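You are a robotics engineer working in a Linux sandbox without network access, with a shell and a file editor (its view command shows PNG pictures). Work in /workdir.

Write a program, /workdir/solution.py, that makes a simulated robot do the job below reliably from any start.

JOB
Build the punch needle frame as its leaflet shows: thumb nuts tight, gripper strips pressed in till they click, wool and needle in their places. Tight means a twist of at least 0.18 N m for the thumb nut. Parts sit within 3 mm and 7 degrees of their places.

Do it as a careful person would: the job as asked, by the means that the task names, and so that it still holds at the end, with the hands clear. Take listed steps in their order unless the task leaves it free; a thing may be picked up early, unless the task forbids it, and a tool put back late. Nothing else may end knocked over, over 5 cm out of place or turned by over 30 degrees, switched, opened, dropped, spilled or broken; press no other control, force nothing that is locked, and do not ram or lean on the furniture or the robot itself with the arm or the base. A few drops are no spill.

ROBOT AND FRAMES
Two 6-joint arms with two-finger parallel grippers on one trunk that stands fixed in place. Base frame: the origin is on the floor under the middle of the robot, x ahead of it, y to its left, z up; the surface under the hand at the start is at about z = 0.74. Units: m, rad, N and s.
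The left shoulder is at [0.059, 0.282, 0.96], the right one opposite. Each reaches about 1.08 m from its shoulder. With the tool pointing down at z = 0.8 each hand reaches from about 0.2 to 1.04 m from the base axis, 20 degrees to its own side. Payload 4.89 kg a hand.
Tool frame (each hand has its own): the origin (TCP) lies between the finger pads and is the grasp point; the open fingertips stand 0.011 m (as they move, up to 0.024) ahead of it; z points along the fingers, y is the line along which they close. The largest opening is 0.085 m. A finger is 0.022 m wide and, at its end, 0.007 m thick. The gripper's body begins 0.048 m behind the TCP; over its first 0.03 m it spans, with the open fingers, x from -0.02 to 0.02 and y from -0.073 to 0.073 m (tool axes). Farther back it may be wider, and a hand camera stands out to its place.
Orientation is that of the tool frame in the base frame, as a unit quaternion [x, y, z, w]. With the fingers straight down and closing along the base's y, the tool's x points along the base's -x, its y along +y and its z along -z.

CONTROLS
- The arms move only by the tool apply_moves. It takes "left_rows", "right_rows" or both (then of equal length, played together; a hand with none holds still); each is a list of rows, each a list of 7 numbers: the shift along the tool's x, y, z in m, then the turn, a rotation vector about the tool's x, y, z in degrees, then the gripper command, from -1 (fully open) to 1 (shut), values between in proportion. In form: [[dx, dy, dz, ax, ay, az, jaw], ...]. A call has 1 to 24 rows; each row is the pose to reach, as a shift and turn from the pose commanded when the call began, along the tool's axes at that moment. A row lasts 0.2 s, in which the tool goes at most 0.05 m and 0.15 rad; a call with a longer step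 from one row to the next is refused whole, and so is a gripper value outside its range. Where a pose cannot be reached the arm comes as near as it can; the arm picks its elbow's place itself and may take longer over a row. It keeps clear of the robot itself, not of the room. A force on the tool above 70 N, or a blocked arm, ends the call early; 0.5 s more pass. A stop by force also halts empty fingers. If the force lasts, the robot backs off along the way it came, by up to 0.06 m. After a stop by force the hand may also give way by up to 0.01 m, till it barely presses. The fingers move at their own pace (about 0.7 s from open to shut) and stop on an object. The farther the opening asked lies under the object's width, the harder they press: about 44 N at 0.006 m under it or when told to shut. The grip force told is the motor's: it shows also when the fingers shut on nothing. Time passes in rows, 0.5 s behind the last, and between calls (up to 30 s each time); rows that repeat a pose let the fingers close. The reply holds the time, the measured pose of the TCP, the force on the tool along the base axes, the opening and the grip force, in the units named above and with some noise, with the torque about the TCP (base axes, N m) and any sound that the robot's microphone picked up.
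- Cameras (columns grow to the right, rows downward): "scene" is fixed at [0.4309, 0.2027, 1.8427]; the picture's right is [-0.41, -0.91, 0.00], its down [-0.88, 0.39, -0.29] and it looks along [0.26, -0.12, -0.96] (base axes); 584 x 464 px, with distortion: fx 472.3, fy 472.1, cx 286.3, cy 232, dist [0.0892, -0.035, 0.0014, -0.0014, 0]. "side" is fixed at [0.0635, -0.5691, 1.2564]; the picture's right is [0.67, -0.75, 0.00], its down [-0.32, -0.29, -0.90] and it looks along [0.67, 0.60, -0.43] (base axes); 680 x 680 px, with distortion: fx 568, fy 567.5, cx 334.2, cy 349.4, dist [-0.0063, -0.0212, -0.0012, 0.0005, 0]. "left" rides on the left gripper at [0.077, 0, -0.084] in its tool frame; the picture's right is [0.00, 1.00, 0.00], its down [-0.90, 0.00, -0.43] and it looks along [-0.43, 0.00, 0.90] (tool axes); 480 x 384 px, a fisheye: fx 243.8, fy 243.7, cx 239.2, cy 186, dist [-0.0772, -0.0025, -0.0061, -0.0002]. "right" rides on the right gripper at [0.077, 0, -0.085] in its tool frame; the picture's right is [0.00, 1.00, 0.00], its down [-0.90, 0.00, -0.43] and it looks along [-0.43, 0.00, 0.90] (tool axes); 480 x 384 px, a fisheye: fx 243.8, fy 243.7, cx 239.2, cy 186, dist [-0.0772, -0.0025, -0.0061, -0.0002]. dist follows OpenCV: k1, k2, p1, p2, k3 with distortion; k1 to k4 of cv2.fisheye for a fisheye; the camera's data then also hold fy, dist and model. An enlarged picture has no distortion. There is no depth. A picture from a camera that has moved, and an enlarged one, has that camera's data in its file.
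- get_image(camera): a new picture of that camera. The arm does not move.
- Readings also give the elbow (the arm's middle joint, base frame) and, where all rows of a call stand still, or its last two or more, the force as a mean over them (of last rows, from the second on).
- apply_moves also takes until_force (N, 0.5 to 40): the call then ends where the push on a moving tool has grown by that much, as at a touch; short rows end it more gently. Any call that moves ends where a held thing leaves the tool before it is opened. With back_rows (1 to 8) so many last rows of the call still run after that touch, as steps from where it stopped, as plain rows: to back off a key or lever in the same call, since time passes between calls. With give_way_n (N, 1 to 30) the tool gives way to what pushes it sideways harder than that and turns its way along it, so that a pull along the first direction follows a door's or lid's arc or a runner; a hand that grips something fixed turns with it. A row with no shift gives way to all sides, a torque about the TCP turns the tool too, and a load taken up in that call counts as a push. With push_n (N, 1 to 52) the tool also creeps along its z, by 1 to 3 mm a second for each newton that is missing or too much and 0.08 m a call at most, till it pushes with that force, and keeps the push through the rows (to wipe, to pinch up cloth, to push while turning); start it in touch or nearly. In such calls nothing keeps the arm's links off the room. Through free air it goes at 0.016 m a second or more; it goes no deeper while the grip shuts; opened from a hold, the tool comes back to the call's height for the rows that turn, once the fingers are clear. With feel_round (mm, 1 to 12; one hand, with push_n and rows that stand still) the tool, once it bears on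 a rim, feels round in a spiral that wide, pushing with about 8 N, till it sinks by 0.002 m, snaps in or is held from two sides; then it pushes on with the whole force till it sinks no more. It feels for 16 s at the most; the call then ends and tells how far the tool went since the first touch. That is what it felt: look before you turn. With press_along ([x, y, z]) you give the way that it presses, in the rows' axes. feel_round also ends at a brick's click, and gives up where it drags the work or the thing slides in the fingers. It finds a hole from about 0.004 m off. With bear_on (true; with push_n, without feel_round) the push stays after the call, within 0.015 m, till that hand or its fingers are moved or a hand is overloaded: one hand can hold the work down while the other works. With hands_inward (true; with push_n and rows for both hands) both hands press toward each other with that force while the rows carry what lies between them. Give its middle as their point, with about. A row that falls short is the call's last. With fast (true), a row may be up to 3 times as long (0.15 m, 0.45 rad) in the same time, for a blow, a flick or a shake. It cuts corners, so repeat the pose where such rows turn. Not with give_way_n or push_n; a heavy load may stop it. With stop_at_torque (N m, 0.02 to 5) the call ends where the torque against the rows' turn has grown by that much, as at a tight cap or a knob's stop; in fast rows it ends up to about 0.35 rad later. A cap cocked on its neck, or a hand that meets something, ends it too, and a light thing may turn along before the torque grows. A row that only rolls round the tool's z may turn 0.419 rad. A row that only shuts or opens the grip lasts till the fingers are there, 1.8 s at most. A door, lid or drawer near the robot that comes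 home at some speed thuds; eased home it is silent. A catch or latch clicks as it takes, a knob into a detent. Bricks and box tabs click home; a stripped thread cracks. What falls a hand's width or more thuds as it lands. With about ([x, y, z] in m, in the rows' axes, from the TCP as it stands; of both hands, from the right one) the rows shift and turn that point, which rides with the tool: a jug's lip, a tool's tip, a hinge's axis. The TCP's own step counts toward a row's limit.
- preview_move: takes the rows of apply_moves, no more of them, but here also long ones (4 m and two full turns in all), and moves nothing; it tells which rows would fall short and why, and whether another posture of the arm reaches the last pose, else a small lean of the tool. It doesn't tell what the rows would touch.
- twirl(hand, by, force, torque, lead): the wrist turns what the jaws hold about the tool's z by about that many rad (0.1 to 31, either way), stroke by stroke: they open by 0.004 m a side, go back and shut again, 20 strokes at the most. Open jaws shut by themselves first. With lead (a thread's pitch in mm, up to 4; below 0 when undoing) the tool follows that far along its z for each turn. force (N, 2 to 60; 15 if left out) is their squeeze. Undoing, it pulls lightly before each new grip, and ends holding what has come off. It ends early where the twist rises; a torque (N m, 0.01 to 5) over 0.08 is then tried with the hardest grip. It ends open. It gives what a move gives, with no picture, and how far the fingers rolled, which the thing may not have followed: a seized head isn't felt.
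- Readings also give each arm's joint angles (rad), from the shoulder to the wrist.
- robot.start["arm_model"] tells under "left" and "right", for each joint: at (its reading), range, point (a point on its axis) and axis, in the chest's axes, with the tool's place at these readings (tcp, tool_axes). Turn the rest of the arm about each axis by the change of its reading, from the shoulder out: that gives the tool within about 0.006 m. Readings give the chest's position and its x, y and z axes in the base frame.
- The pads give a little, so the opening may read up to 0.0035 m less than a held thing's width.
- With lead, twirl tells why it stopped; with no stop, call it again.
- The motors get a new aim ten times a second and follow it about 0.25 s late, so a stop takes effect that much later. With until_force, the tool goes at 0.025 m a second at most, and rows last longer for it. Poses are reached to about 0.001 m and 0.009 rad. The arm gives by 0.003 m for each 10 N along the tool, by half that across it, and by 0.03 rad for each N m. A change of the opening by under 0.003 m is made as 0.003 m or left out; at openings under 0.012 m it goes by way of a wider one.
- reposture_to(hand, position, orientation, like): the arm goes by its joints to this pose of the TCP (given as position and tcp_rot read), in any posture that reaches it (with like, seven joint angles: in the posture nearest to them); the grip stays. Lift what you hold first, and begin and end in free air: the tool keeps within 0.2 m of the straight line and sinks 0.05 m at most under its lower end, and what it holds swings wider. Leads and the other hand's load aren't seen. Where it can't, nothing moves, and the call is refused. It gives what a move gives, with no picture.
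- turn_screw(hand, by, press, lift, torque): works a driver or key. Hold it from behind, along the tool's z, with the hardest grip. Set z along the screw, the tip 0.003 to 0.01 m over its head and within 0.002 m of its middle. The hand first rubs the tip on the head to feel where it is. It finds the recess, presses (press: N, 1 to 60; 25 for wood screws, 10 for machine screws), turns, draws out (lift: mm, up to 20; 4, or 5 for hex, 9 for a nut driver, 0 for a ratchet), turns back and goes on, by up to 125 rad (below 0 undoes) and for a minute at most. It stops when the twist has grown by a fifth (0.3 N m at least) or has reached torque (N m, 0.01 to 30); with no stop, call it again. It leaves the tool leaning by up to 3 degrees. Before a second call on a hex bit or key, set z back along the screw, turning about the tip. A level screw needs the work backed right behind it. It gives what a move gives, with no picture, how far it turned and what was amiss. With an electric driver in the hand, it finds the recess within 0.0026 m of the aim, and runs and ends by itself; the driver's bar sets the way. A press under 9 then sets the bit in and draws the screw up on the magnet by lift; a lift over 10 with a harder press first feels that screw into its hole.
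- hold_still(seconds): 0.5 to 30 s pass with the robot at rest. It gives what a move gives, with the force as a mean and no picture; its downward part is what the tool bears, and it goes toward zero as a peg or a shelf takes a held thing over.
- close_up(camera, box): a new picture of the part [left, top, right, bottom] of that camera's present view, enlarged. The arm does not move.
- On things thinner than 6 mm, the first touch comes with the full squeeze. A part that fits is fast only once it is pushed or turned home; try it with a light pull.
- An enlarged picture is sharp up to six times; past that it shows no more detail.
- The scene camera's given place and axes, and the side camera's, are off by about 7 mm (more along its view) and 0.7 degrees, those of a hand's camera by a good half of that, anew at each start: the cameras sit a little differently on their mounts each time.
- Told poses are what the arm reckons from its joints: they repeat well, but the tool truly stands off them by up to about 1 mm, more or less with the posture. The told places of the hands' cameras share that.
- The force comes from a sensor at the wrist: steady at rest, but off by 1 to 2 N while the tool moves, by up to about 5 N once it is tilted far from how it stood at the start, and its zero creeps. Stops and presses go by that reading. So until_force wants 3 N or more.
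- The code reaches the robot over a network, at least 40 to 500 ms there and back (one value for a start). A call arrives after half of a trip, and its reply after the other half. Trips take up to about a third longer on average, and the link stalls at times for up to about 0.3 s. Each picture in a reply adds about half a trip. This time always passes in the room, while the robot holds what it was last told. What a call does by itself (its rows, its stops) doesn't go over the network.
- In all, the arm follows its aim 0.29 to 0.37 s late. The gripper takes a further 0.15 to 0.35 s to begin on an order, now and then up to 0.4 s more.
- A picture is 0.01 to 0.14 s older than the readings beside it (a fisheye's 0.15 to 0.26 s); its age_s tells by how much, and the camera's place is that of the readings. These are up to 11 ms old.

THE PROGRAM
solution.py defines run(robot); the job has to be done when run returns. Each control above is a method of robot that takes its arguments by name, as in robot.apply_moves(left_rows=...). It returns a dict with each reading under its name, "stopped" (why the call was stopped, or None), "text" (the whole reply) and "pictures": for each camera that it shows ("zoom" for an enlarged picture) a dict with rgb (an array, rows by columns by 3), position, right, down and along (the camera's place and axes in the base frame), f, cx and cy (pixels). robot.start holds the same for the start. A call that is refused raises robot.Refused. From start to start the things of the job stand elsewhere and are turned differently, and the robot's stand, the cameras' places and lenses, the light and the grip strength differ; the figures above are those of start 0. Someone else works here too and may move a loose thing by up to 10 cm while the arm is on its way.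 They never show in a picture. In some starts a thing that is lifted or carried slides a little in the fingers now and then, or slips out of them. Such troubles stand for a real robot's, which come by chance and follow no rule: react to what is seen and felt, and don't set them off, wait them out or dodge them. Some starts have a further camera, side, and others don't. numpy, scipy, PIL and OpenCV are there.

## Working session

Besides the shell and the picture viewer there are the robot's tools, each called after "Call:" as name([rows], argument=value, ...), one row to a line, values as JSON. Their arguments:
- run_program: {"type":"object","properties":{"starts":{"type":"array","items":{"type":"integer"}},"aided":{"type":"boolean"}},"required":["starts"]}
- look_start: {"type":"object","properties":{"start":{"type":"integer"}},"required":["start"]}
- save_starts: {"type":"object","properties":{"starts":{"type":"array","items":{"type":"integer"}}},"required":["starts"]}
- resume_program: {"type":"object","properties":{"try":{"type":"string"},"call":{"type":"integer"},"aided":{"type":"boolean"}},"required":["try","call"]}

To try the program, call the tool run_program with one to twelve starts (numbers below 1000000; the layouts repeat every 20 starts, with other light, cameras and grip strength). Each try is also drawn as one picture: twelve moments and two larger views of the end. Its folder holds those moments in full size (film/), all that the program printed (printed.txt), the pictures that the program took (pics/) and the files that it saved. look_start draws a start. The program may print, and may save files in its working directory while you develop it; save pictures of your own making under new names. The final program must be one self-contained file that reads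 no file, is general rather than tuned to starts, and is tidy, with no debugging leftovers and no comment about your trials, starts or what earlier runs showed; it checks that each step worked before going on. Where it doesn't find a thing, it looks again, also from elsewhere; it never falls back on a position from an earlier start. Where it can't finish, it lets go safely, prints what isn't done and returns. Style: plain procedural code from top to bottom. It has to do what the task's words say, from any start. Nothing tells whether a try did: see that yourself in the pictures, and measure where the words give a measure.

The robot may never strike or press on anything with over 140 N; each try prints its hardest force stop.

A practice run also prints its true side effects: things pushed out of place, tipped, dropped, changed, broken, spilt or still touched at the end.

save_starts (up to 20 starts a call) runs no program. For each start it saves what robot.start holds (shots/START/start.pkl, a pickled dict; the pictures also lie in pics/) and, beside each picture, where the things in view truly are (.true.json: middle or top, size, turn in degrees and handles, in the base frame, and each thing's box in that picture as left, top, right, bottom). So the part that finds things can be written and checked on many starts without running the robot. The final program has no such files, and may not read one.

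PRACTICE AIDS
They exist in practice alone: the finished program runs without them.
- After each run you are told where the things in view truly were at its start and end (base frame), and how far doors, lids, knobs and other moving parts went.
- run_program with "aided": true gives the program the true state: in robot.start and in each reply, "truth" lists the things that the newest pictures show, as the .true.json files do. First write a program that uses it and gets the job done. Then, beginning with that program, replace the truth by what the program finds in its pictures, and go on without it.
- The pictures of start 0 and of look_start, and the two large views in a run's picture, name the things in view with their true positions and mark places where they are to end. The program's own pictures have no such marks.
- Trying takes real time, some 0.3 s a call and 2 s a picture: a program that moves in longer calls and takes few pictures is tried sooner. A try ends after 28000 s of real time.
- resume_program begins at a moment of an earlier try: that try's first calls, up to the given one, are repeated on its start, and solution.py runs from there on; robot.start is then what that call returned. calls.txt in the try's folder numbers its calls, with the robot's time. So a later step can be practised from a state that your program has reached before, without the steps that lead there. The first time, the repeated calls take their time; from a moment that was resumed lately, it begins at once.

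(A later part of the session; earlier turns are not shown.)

```bash
cd /workdir && wc -l src/*.py && cat src/p0_shapes.py src/p1_arm.py
```

```text
  299 src/p0_shapes.py
  246 src/p1_arm.py
  491 src/p2_see.py
  177 src/p3_plan.py
  456 src/p4_job.py
 1669 total
"""Builds the punch needle frame of the leaflet with two arms, guided by the hand cameras.

Poses are 4 x 4 matrices in the robot's base frame. Every thing is a set of simple blocks, which
serve both to find it in a picture and to keep the hands clear of it.
"""
import itertools
from contextlib import suppress

import cv2
import numpy as np
from numpy.linalg import inv, norm
from scipy.optimize import least_squares
from scipy.spatial.transform import Rotation


class Setback(Exception):
    """A step did not come out as planned."""


# ---------------------------------------------------------------- geometry

def pose(place=(0, 0, 0), turn=(0, 0, 0)):
    T = np.eye(4)
    T[:3, :3] = Rotation.from_rotvec(turn).as_matrix()
    T[:3, 3] = place
    return T


def flat(x, y, z, yaw=0.0):
    return pose((x, y, z), (0, 0, yaw))


def put(T, points):
    return np.asarray(points, float) @ T[:3, :3].T + T[:3, 3]


def turn_of(T):
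    return Rotation.from_matrix(T[..., :3, :3]).as_rotvec()


def shifted(T, shift):
    T = T.copy()
    T[..., :3, 3] += shift
    return T


def turned(T, turn, about):
    """The pose after a turn (base axes) about a point."""
    return pose(about, turn) @ shifted(T, -np.asarray(about))


def unit(v):
    return v / np.maximum(norm(v, axis=-1, keepdims=True), 1e-12)


def grid(*axes):
    return np.stack(np.meshgrid(*axes, indexing="ij"), -1).reshape(-1, len(axes))


def box(length, width, bottom, top, x=0, y=0):
    """A block, from sizes in mm: its middle, its half sizes in m, and 0 for square."""
    return np.array([x, y, (bottom + top) / 2, length / 2, width / 2, (top - bottom) / 2, 0]) / 1000


def rod(across, bottom, top, x=0, y=0, tapering_to=None):
    """An upright round block: as a box, with the lower and upper radius, and 1 for round."""
    return box(across, tapering_to or across, bottom, top, x, y) + [0, 0, 0, 0, 0, 0, 1]


def lathe(*profile):
    """The round blocks of a turned part, from pairs of diameter and height in mm."""
    return [rod(d0, z0, z1, tapering_to=d1) for (d0, z0), (d1, z1) in zip(profile, profile[1:]) if z1 > z0]


def pack(bodies):
    """The blocks of (blocks, pose) pairs as arrays of middles, axes, half sizes and roundness."""
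    blocks = np.vstack([b for b, _ in bodies])
    half, is_round = blocks[:, 3:6].copy(), blocks[:, 6] > 0
    half[is_round, :2] = half[is_round, :2].mean(1, keepdims=True)
    return (np.vstack([put(T, b[:, :3]) for b, T in bodies]),
            np.vstack([np.tile(T[:3, :3], (len(b), 1, 1)) for b, T in bodies]), half, is_round)


def largest(triples):
    return np.maximum(np.maximum(triples[..., 0], triples[..., 1]), triples[..., 2])


def distances(packed, points):
    """How far each point lies outside each block; negative inside."""
    middle, axes, half, is_round = packed
    local = np.abs((points - middle[:, None]) @ axes)
    local[is_round, :, 0] = norm(local[is_round, :, :2], axis=-1)
    local[is_round, :, 1] = 0
    over = local - half[:, None]
    return np.sqrt(np.maximum(over, 0) ** 2 @ np.ones(3)) + np.minimum(largest(over), 0)


def near(packed, point, radius):
    keep = distances(packed, np.reshape(point, (1, 3)))[:, 0] < radius
    return tuple(a[keep] for a in packed)


def hidden(packed, points, eye, skin):
    """Which points the blocks, thinned by skin, hide from the eye."""
    middle, axes, half, is_round = packed
    half = np.maximum(half[:, None] - skin, 1e-5)
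    start, ray = (points - middle[:, None]) @ axes, (eye - points) @ axes + 1e-12
    a, b = (-half - start) / ray, (half - start) / ray
    enter, leave = np.minimum(a, b), np.maximum(a, b)
    s, r = start[is_round, :, :2], ray[is_round, :, :2]
    square = (r * r).sum(-1)
    mid = -(s * r).sum(-1) / square
    chord = np.sqrt(np.maximum(mid ** 2 - ((s * s).sum(-1) - half[is_round, :, 0] ** 2) / square, 0))
    enter[is_round, :, :2], leave[is_round, :, :2] = (mid - chord)[..., None], (mid + chord)[..., None]
    return (np.minimum(-largest(-leave), 1) > np.maximum(largest(enter), 0)).any(0)


def shell(block, spacing, inset=0.0):
    """Points on the faces of a block, moved inward by inset."""
    half = np.maximum(block[3:6] - inset, 1e-6)
    counts = np.ceil(2 * half / spacing - 0.01).astype(int) + 1
    points = grid(*[np.linspace(-1, 1, n) for n in counts])
    points = points[np.abs(points).max(1) == 1]
    if block[6]:
        rim = np.abs(points[:, :2]).max(1, keepdims=True)
        radius = np.interp(points[:, 2:], [-1, 1], half[:2])
        return block[:3] + np.c_[unit(points[:, :2]) * rim * radius, points[:, 2] * half[2]]
    return block[:3] + points * half


def stroke(a, b, spacing):
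    """Points along a straight edge, each with the edge's direction."""
    count = max(2, round(norm(b - a) / spacing))
    along = (np.arange(count)[:, None] + 0.5) / count
    return np.c_[a + along * (b - a), np.tile(unit(b - a), (count, 1))]


def block_edges(block, spacing):
    """Points, directions and outward directions along the edges of a block."""
    middle, half, found = block[:3], block[3:6], []
    if block[6]:
        for side, radius in zip((-1, 1), half[:2]):
            angles = np.linspace(0, 2 * np.pi, max(16, int(6.3 * radius / spacing)), endpoint=False)
            out = np.c_[np.cos(angles), np.sin(angles), 0 * angles]
            up = np.array([0, 0, side])
            found.append(np.c_[middle + radius * out + up * half[2], np.cross(up, out), out, 0 * out + up])
        return np.vstack(found)
    for axis, sign_v, sign_w in itertools.product(range(3), (-1, 1), (-1, 1)):
        u, v, w = np.roll(np.eye(3), -axis, 0) * [[1], [sign_v], [sign_w]]
        line = stroke(middle + (v + w - u) * half, middle + (v + w + u) * half, spacing)
        found.append(np.c_[line, np.tile(np.r_[v, w], (len(line), 1))])
    return np.vstack(found)


WOOD = ((0.03, -0.02, -0.25), (0.1, 0.14, 0.7))


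def model(solids, holes=(), tint=WOOD, folds=2, tumbles=(), rims=None):
    """A kind of thing. tint: its log red/green, blue/green and green against the base's wood,
    and their spreads. folds: in how many turns about its z it is the same. tumbles: how it may lie
    when upset. rims: the only edges of a smoothly turned part, as diameters and heights."""
    solids = np.array(solids)
    own = pack([(solids, np.eye(4))])
    hull = np.vstack([shell(b, 0.012) for b in solids])
    size = np.ptp(hull, axis=0).max()
    spacing = np.clip(size / 80, 0.0012, 0.003)
    edges = np.vstack([block_edges(b, spacing) for b in solids])
    for a, b in ((1, -1), (-1, 1)):
        beside = edges[:, :3] + 3e-4 * (a * edges[:, 6:9] + b * edges[:, 9:])
        edges = edges[distances(own, beside).min(0) > 0]
    if rims:
        edges = np.vstack([np.split(block_edges(rod(across, z, z), spacing), 2)[0] for across, z in rims])
    skin = np.vstack([shell(b, np.clip(size / 30, 0.003, 0.01 if size > 0.28 else 0.005)) for b in solids])
    skin = skin[norm(skin[:, None] - edges[:, :3], axis=-1).min(1) > 0.002]
    skin = skin[(distances(own, skin) < 1e-4).sum(0) <= 1]
    for hole in holes:
        rim = block_edges(hole, spacing / 2)
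        edges = np.vstack([edges, rim[rim[:, 2] > hole[2] + hole[5] - 1e-6]])
        skin = skin[distances(pack([(hole[None], np.eye(4))]), skin)[0] > 0.001]
    rests = []
    for turn in ((0, 0, 0), *tumbles):
        lying = put(pose(turn=turn), hull)
        low, high = lying.min(0), lying.max(0)
        rests.append(pose((*-(low + high)[:2] / 2, -low[2]), turn))
    return dict(solids=solids, own=own, hull=hull, size=size, spacing=spacing, edges=edges[:, :6],
                skin=skin, core=np.vstack([shell(b, size / 12, 0.0015) for b in solids]), tint=np.array(tint), folds=folds, rests=rests,
                middle=(hull.min(0) + hull.max(0)) / 2)


def tray(length, width, height):
    walls = [box(5, width, 0, height, x=s * (length - 5) / 2) for s in (-1, 1)]
    walls += [box(length - 10, 5, 0, height, y=s * (width - 5) / 2) for s in (-1, 1)]
    return model([box(length - 10, width - 10, 0, 6), *walls])


# ---------------------------------------------------------------- the kit

TABLE = 0.74
UP = np.array([0, 0, 1.0])
TOPPLED = ((0, np.pi / 2, 0),)
ROLLED = ((np.pi / 2, 0, 0), (np.pi, 0, 0))
CORNERS = [(x, y) for y in (85, -85) for x in (-147, 83)]
SPINDLE_HOLE, NEEDLE_HOLDER = (135, 60), (135, -60)
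SOCKETS = [("leg", flat(x, -0.085, 0.01)) for x in (-0.108, -0.036, 0.036, 0.108)]
SOCKETS += [("spindle", flat(0.1, 0.015, 0.009)), ("needle", flat(0.1, -0.03, 0.01))]
FIXTURES = ("base", "wide tray", "narrow tray")
TEAL = ((-0.6, 0.3, -0.5), (0.2, 0.14, 0.7))
KINDS = {
    "base": model([box(340, 220, -24, 0), rod(28, 0, 22, *NEEDLE_HOLDER)],
                  [box(20.7, 20.7, -18, 0, x, y) for x, y in CORNERS]
                  + [rod(10.5, -19, 0, *SPINDLE_HOLE), rod(10.5, 0, 22, *NEEDLE_HOLDER)], folds=1),
    "wide tray": tray(310, 250, 15.5),
    "narrow tray": tray(342, 80.5, 14),
    "rack": model([box(260, 36, 6, 28, 0, -85), box(28, 28, 6, 28, 100, 15), box(28, 28, 6, 46, 100, -30)]),
    "leg": model([box(20, 20, 0, 18), box(26, 26, 18, 92), rod(6, 92, 126)],
                 tint=((0.12, -0.11, -0.3), (0.09, 0.13, 0.6)), folds=4, tumbles=TOPPLED),
    "spindle": model([rod(10, 0, 85)], tint=((0.08, 0.02, -0.95), (0.1, 0.16, 0.55)), folds=12, tumbles=TOPPLED),
    "long rail": model([box(260, 30, 0, 10), box(200, 30, 10, 20)],
                       [box(157, 13, 14, 20), rod(7.5, 0, 10, -115), rod(7.5, 0, 10, 115)],
                       tint=((0.13, -0.1, -0.42), (0.09, 0.12, 0.6)), tumbles=ROLLED),
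    "short rail": model([box(140, 30, 0, 10), box(200, 30, 10, 20)],
                        [box(96, 13, 14, 20), rod(7.5, 10, 20, -85), rod(7.5, 10, 20, 85)],
                        tint=((0.31, -0.22, -0.75), (0.11, 0.22, 0.6)), tumbles=ROLLED),
    "nut": model([rod(18, 0, 4), rod(27.6, 4, 16)], [rod(6.5, 0, 16)],
                 tint=((-0.12, 0.28, -1.15), (0.14, 0.2, 0.6)), folds=12, tumbles=ROLLED),
    "long strip": model([box(155, 12, 0, 14)], tint=TEAL, tumbles=ROLLED[:1]),
    "short strip": model([box(95, 12, 0, 14)], tint=TEAL, tumbles=ROLLED[:1]),
    "wool": model(lathe((46, 0), (54, 4), (54, 37), (44, 42)), [rod(13.7, 0, 42)],
                  tint=((0.57, -0.28, -0.65), (0.18, 0.28, 0.6)), folds=12, tumbles=TOPPLED),
    "needle": model(lathe((3.7, 0), (3.7, 20), (9.7, 20), (9.7, 36), (17, 36), (20, 40), (21, 78), (17.3, 97),
                          (21, 112), (17.4, 115), (13.8, 118)),
                    tint=((0.03, -0.9, -0.05), (0.13, 0.42, 0.6)), folds=12, tumbles=TOPPLED,
                    rims=((20, 40), (21, 112), (13.8, 118))),
}

# ---------------------------------------------------------------- what is known of the room

things, lost = [], []


def add(name, T):
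    """A new thing. hand and grip tell who holds it and how, origin where it was taken from; seat is
    its pose on the base once it is mounted, ideal the pose that it is meant to have there."""
    things.append(dict(name=name, kind=KINDS[name], pose=T, hand=None, grip=None, seat=None, ideal=None,
                       origin=T, trouble=0))
    return things[-1]


def forget(thing):
    things[:] = [t for t in things if t is not thing]


def lose(thing):
    """Notes that a part is no longer where it was thought to be."""
    forget(thing)
    lost.append(thing)


def named(*names):
    return [t for t in things if t["name"] in names]


def riders(thing):
    """What is mounted on a thing."""
    return [t for t in things if t["seat"] is not None] if thing["name"] == "base" else []


def move(thing, T):
    thing["pose"] = T
    for rider in riders(thing):
        rider["pose"] = T @ rider["seat"]


def held_by(hand):
    return next((t for t in things if t["hand"] == hand), None)


def middle_of(thing):
    return put(thing["pose"], thing["kind"]["middle"])


def obstacles(left_out=None, more=()):
    """The table, the leaflet that leans behind the base, and the things that are not held."""
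    bodies = [(box(4000, 4000, -100, 0)[None], flat(0, 0, TABLE)), *more]
    for base in named("base"):
        bodies.append((box(560, 20, 0, 320, y=10)[None], base["pose"] @ pose((0, 0.13, -0.024), (-0.47, 0, 0))))
    return pack(bodies + [(t["kind"]["solids"], t["pose"]) for t in things if not t["hand"] and t is not left_out])


def floor_at(points):
    """The height of the table, tray floor or base under each point."""
    heights = np.full(len(points), TABLE)
    for thing in named(*FIXTURES):
        slab = thing["kind"]["solids"][0]
        local = put(inv(thing["pose"]), np.c_[points[:, :2], heights])
        heights[(np.abs(local[:, :2]) < slab[3:5]).all(1)] = TABLE + 2 * slab[5]
    return heights


# ---------------------------------------------------------------- the arms

HANDS = {"left": 1, "right": -1}
OTHER = {"left": "right", "right": "left"}
DOWN = pose(turn=(0, np.pi, 0))
WIDEST, GIVE = 0.085, 0.0003
link, readings, tool, aim, jaws, clicks = {}, {}, {}, {}, {}, []


def note(reply):
    """Takes in the readings of a reply; held things move with their hands."""
    readings.update(reply)
    for hand in HANDS:
        turn = Rotation.from_quat(readings[hand + "_tcp_rot"]).as_rotvec()
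        tool[hand] = pose(readings[hand + "_position"], turn)
        if "snap" in str(reply.get("heard")):
            clicks.append(tool[hand][:3, 3])
    for thing in things:
        if thing["hand"]:
            thing["pose"] = tool[thing["hand"]] @ thing["grip"]
    return reply


def clicked(place):
    """Whether a click has been heard while a hand worked at that place."""
    return any(norm(click - place[:3, 3]) < 0.075 for click in clicks)


def call(control, **arguments):
    try:
        return note(getattr(link["robot"], control)(**arguments))
    except link["robot"].Refused as refusal:
        raise Setback(f"{control} was refused: {refusal}")


def posture(hand, poses):
    """For tool poses: the reach to spare, the last joint's angle, the arm's heading, and points
    along wrist and forearm. The spare reach is negative where a joint would near its limit."""
    side, z = HANDS[hand], poses[:, :3, 2]
    shoulder = np.array([0.06, 0.42 * side, 0.96])
    wrist = poses[:, :3, 3] - 0.242 * z
    out = wrist - shoulder
    radius = norm(out[:, :2], axis=1)
    heading = np.arctan2(out[:, 1], out[:, 0]) + side * np.arcsin(0.1336 / np.maximum(radius, 0.14))
    across = np.c_[-np.sin(heading), np.cos(heading), 0 * heading]
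    ahead = unit(np.cross(z, across))
    knuckle = wrist - 0.0997 * ahead
    forearm = knuckle + 0.1336 * side * across
    stretch = norm(forearm - shoulder, axis=1)
    roll = np.arctan2(-(poses[:, :3, 0] * np.cross(z, ahead)).sum(1), -(poses[:, :3, 0] * ahead).sum(1))
    sound = ((np.abs(roll) < 2.95) & (np.abs((z * across).sum(1)) < 0.93) & (stretch > 0.27)
             & (radius > 0.25) & (np.abs(heading) < 1.7) & (ahead[:, 2] > -0.9))
    joints = np.stack([wrist + 0.08 * z, wrist, knuckle, forearm], 1)
    return np.where(sound, 0.8155 - stretch, -1), roll, heading, joints


def fingertip(opening):
    """How far the fingertips stand ahead of the TCP."""
    return 0.011 + 0.935 * (np.sqrt(0.05715 ** 2 - (opening / 2 - 0.0049) ** 2) - 0.043)


def gripper(opening):
    """The gripper's blocks in the tool frame: fingertips, fingers, knuckles, then palm, body and camera."""
    gap, tip = opening * 500, fingertip(opening) * 1000
    pairs = [(22, 7, tip - 8, tip, gap + 3.5), (22, 13, tip - 40, tip - 8, gap + 6.5),
             (39, 30, tip - 58, tip - 38, gap + 16), (39, 50, -90, tip - 58, 40 + gap / 5)]
    return np.array([box(*pair[:4], y=side * pair[4]) for pair in pairs for side in (-1, 1)]
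                    + [box(40, 50, -70, -48), box(60, 75, -100, -62), rod(80, -170, -100),
                       box(34, 30, -115, -75, 83), box(50, 40, -125, -105, 50), box(24, 40, -120, -75, -48)])


def gripper_balls(opening, known={}):
    """The gripper as balls in the tool frame: rows of x, y, z and radius."""
    key = round(opening * 2000)
    if key not in known:
        sizes = [(0.005, 0.0008)] * 2 + [(0.008, 0.0025)] * 2 + [(0.018, 0.009)] * 4 + [(0.008, 0.004)] + [(0.024, 0.012)] * 5
        shells = [(shell(block, *size), size[1]) for block, size in zip(gripper(key / 2000), sizes)]
        known[key] = np.vstack([np.c_[points, np.full(len(points), radius)] for points, radius in shells])
    return known[key]


def clearance(packed, T, balls, enough):
    """The least gap between balls that ride at pose T and the blocks, up to enough."""
    points, least = put(T, balls[:, :3]), enough
    middle = points.mean(0)
    packed = near(packed, middle, (norm(points - middle, axis=1) + balls[:, 3]).max() + enough)
    if len(packed[0]):
        least = min(least, (distances(packed, points) - balls[:, 3]).min())
    return least


def arm_clearance(packed, joints):
    return distances(packed, joints.reshape(-1, 3)).min(0).reshape(len(joints), -1).min(1) - 0.06


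def hand_balls(hand):
    """The hand as it is now, with what it holds."""
    balls, load = gripper_balls(readings[hand + "_opening"]), held_by(hand)
    if load:
        points = put(load["grip"], load["kind"]["hull"])
        balls = np.vstack([balls, np.c_[points, np.full(len(points), 0.002)]])
    return balls


def slide(start, end, step):
    """Poses along a straight line and the shortest turn."""
    turn, shift = turn_of(end @ inv(start)), end[:3, 3] - start[:3, 3]
    count = int(max(norm(shift) / step, norm(turn) / 0.1)) + 1
    return [shifted(turned(start, turn * k / count, start[:3, 3]), shift * k / count) for k in range(1, count + 1)]


def glide(hand, start, end):
    """Poses along a straight line, turning the way round that keeps the wrist within its range."""
    _, roll, heading, _ = posture(hand, np.array([start, end]))
    ends = []
    for T in (start, end):
        lean = unit(np.cross(-UP, T[:3, 2])) * np.arccos(np.clip(-T[2, 2], -1, 1))
        level = pose(turn=-lean) @ T @ DOWN
        ends.append(np.r_[T[:3, 3], lean, np.arctan2(level[1, 0], level[0, 0])])
    change = ends[1] - ends[0]
    change[6] += 2 * np.pi * round((np.diff(heading - roll)[0] - change[6]) / (2 * np.pi))
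    count = int(max(norm(change[:3]) / 0.04, (norm(change[3:6]) + abs(change[6])) / 0.135)) + 1
    steps = [ends[0] + change * k / count for k in range(1, count + 1)]
    return [pose(s[:3], s[3:6]) @ flat(0, 0, 0, s[6]) @ DOWN for s in steps]


def rows(hand, poses):
    steps = inv(aim[hand]) @ np.array(poses)
    jaw = np.full(len(steps), np.clip(1 - 2 * jaws[hand] / WIDEST, -1, 1))
    return {hand + "_rows": np.c_[steps[:, :3, 3], np.degrees(turn_of(steps)), jaw].tolist()}


def apart(a, b):
    """The distance and the angle between two poses."""
    return norm(a[:3, 3] - b[:3, 3]), norm(turn_of(a @ inv(b)))


def holds(hand, thing):
    return readings[hand + "_opening"] > thing["width"] - 0.0055 and readings[hand + "_grip_force"] > 3


def steer(hand, poses, **options):
    """Sends the hand through the poses and checks its load; returns why it was stopped, if it was."""
    stopped, load = call("apply_moves", **rows(hand, poses), **options)["stopped"], held_by(hand)
    if load and not holds(hand, load):
        aim[hand] = tool[hand]
        lose(load)
        raise Setback(f"the {load['name']} has slipped out")
    return stopped


def follow(hand, poses):
    """Moves through free air and comes to rest."""
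    poses = list(poses) + [poses[-1]]
    for first in range(0, len(poses), 22):
        stretch = poses[first:first + 22]
        stopped = steer(hand, stretch)
        aim[hand] = stretch[-1]
        off, askew = apart(aim[hand], tool[hand])
        if stopped or off > 0.0015 or askew > 0.015:
            aim[hand] = tool[hand]
        if stopped or off > 0.015 or askew > 0.1:
            raise Setback(f"the {hand} hand did not get through: {stopped or 'it fell short'}")


def feel(hand, shift, force=5.0, step=0.005):
    """Moves in a straight line until something is touched; returns the length that was left."""
    start, way = aim[hand], unit(shift)
    poses = slide(start, shifted(start, shift), max(step, norm(shift) / 23))
    if not steer(hand, poses, until_force=force):
        aim[hand] = poses[-1]
        return 0.0
    gone = (tool[hand] - start)[:3, 3] @ way
    aim[hand] = shifted(start, gone * way)
    return max(norm(shift) - gone, 1e-4)


def rise(hand, height):
    """Lifts the hand by feel; False if something holds it down."""
    return feel(hand, height * UP, 8) == 0


def press(hand, force, seconds, **options):
    """Presses straight down with that force, then eases off."""
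    stopped = steer(hand, [aim[hand]] * round(seconds * 5), push_n=force,
                    press_along=(-aim[hand][2, :3]).tolist(), **options)
    bearing = shifted(aim[hand], (tool[hand] - aim[hand])[:3, 3])
    aim[hand] = bearing
    if not stopped:
        aim[hand] = shifted(bearing, -GIVE * readings[hand + "_contact_force"][2] * UP)
        follow(hand, [bearing])


def set_jaws(hand, opening):
    jaws[hand] = opening
    call("apply_moves", **rows(hand, [aim[hand]] * 2))
    return readings[hand + "_opening"]


def ways_to(hand, goal):
    """Ways to the goal that rise, cross and sink again: the lowest first."""
    start = aim[hand]
    shoulder = np.array([0.06, 0.42 * HANDS[hand], 0.96])
    for height in np.arange(min(start[2, 3], goal[2, 3]), 1.25, 0.02):
        for inward in (0, 0.03, 0.08):
            tops = []
            for T in (start, goal):
                rise = max(height - T[2, 3], 0)
                back = unit((shoulder - T[:3, 3]) * [1, 1, 0]) * min(inward, rise)
                tops.append(shifted(T, rise * UP + back))
            yield slide(start, tops[0], 0.03), glide(hand, *tops), slide(tops[1], goal, 0.03)


def hand_bodies(hand):
    """The hand and what it holds, as blocks with their poses."""
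    loads = [(t["kind"]["solids"], t["pose"]) for t in things if t["hand"] == hand]
    return [(gripper(readings[hand + "_opening"]), tool[hand])] + loads


def travel(hand, goal, alone=True):
    """Takes the hand, with its load, to the goal by a way that is clear and within reach."""
    if alone:
        park(OTHER[hand])
    packed, balls = obstacles(more=hand_bodies(OTHER[hand])), hand_balls(hand)
    at_ends = [clearance(packed, T, balls, 0.012) - 0.002 for T in (aim[hand], goal)]
    for up, across, down in ways_to(hand, goal):
        way = np.array([aim[hand], *up, *across, *down])
        spare, roll, _, joints = posture(hand, way)
        if spare.min() < min(spare[0], 0) or np.abs(np.diff(roll)).max() > 1:
            continue
        if arm_clearance(packed, joints).min() < 0:
            continue
        stages = (([up[-1], *across], 0.012), ([aim[hand], *up], at_ends[0]), ([across[-1], *down], at_ends[1]))
        if all(clearance(packed, T, balls, needed) >= needed for poses, needed in stages
               for a, b in zip(poses, poses[1:]) for T in slide(a, b, 0.014)):
            moving = [b for a, b in zip(way, way[1:]) if sum(apart(a, b)) > 1e-6]
            return follow(hand, moving or [goal])
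    raise Setback(f"the {hand} hand has no clear way")


def park(hand):
    resting = flat(0.38, 0.56 * HANDS[hand], 1.1) @ DOWN
    if apart(aim[hand], resting)[0] > 0.02:
        travel(hand, resting, alone=False)
```

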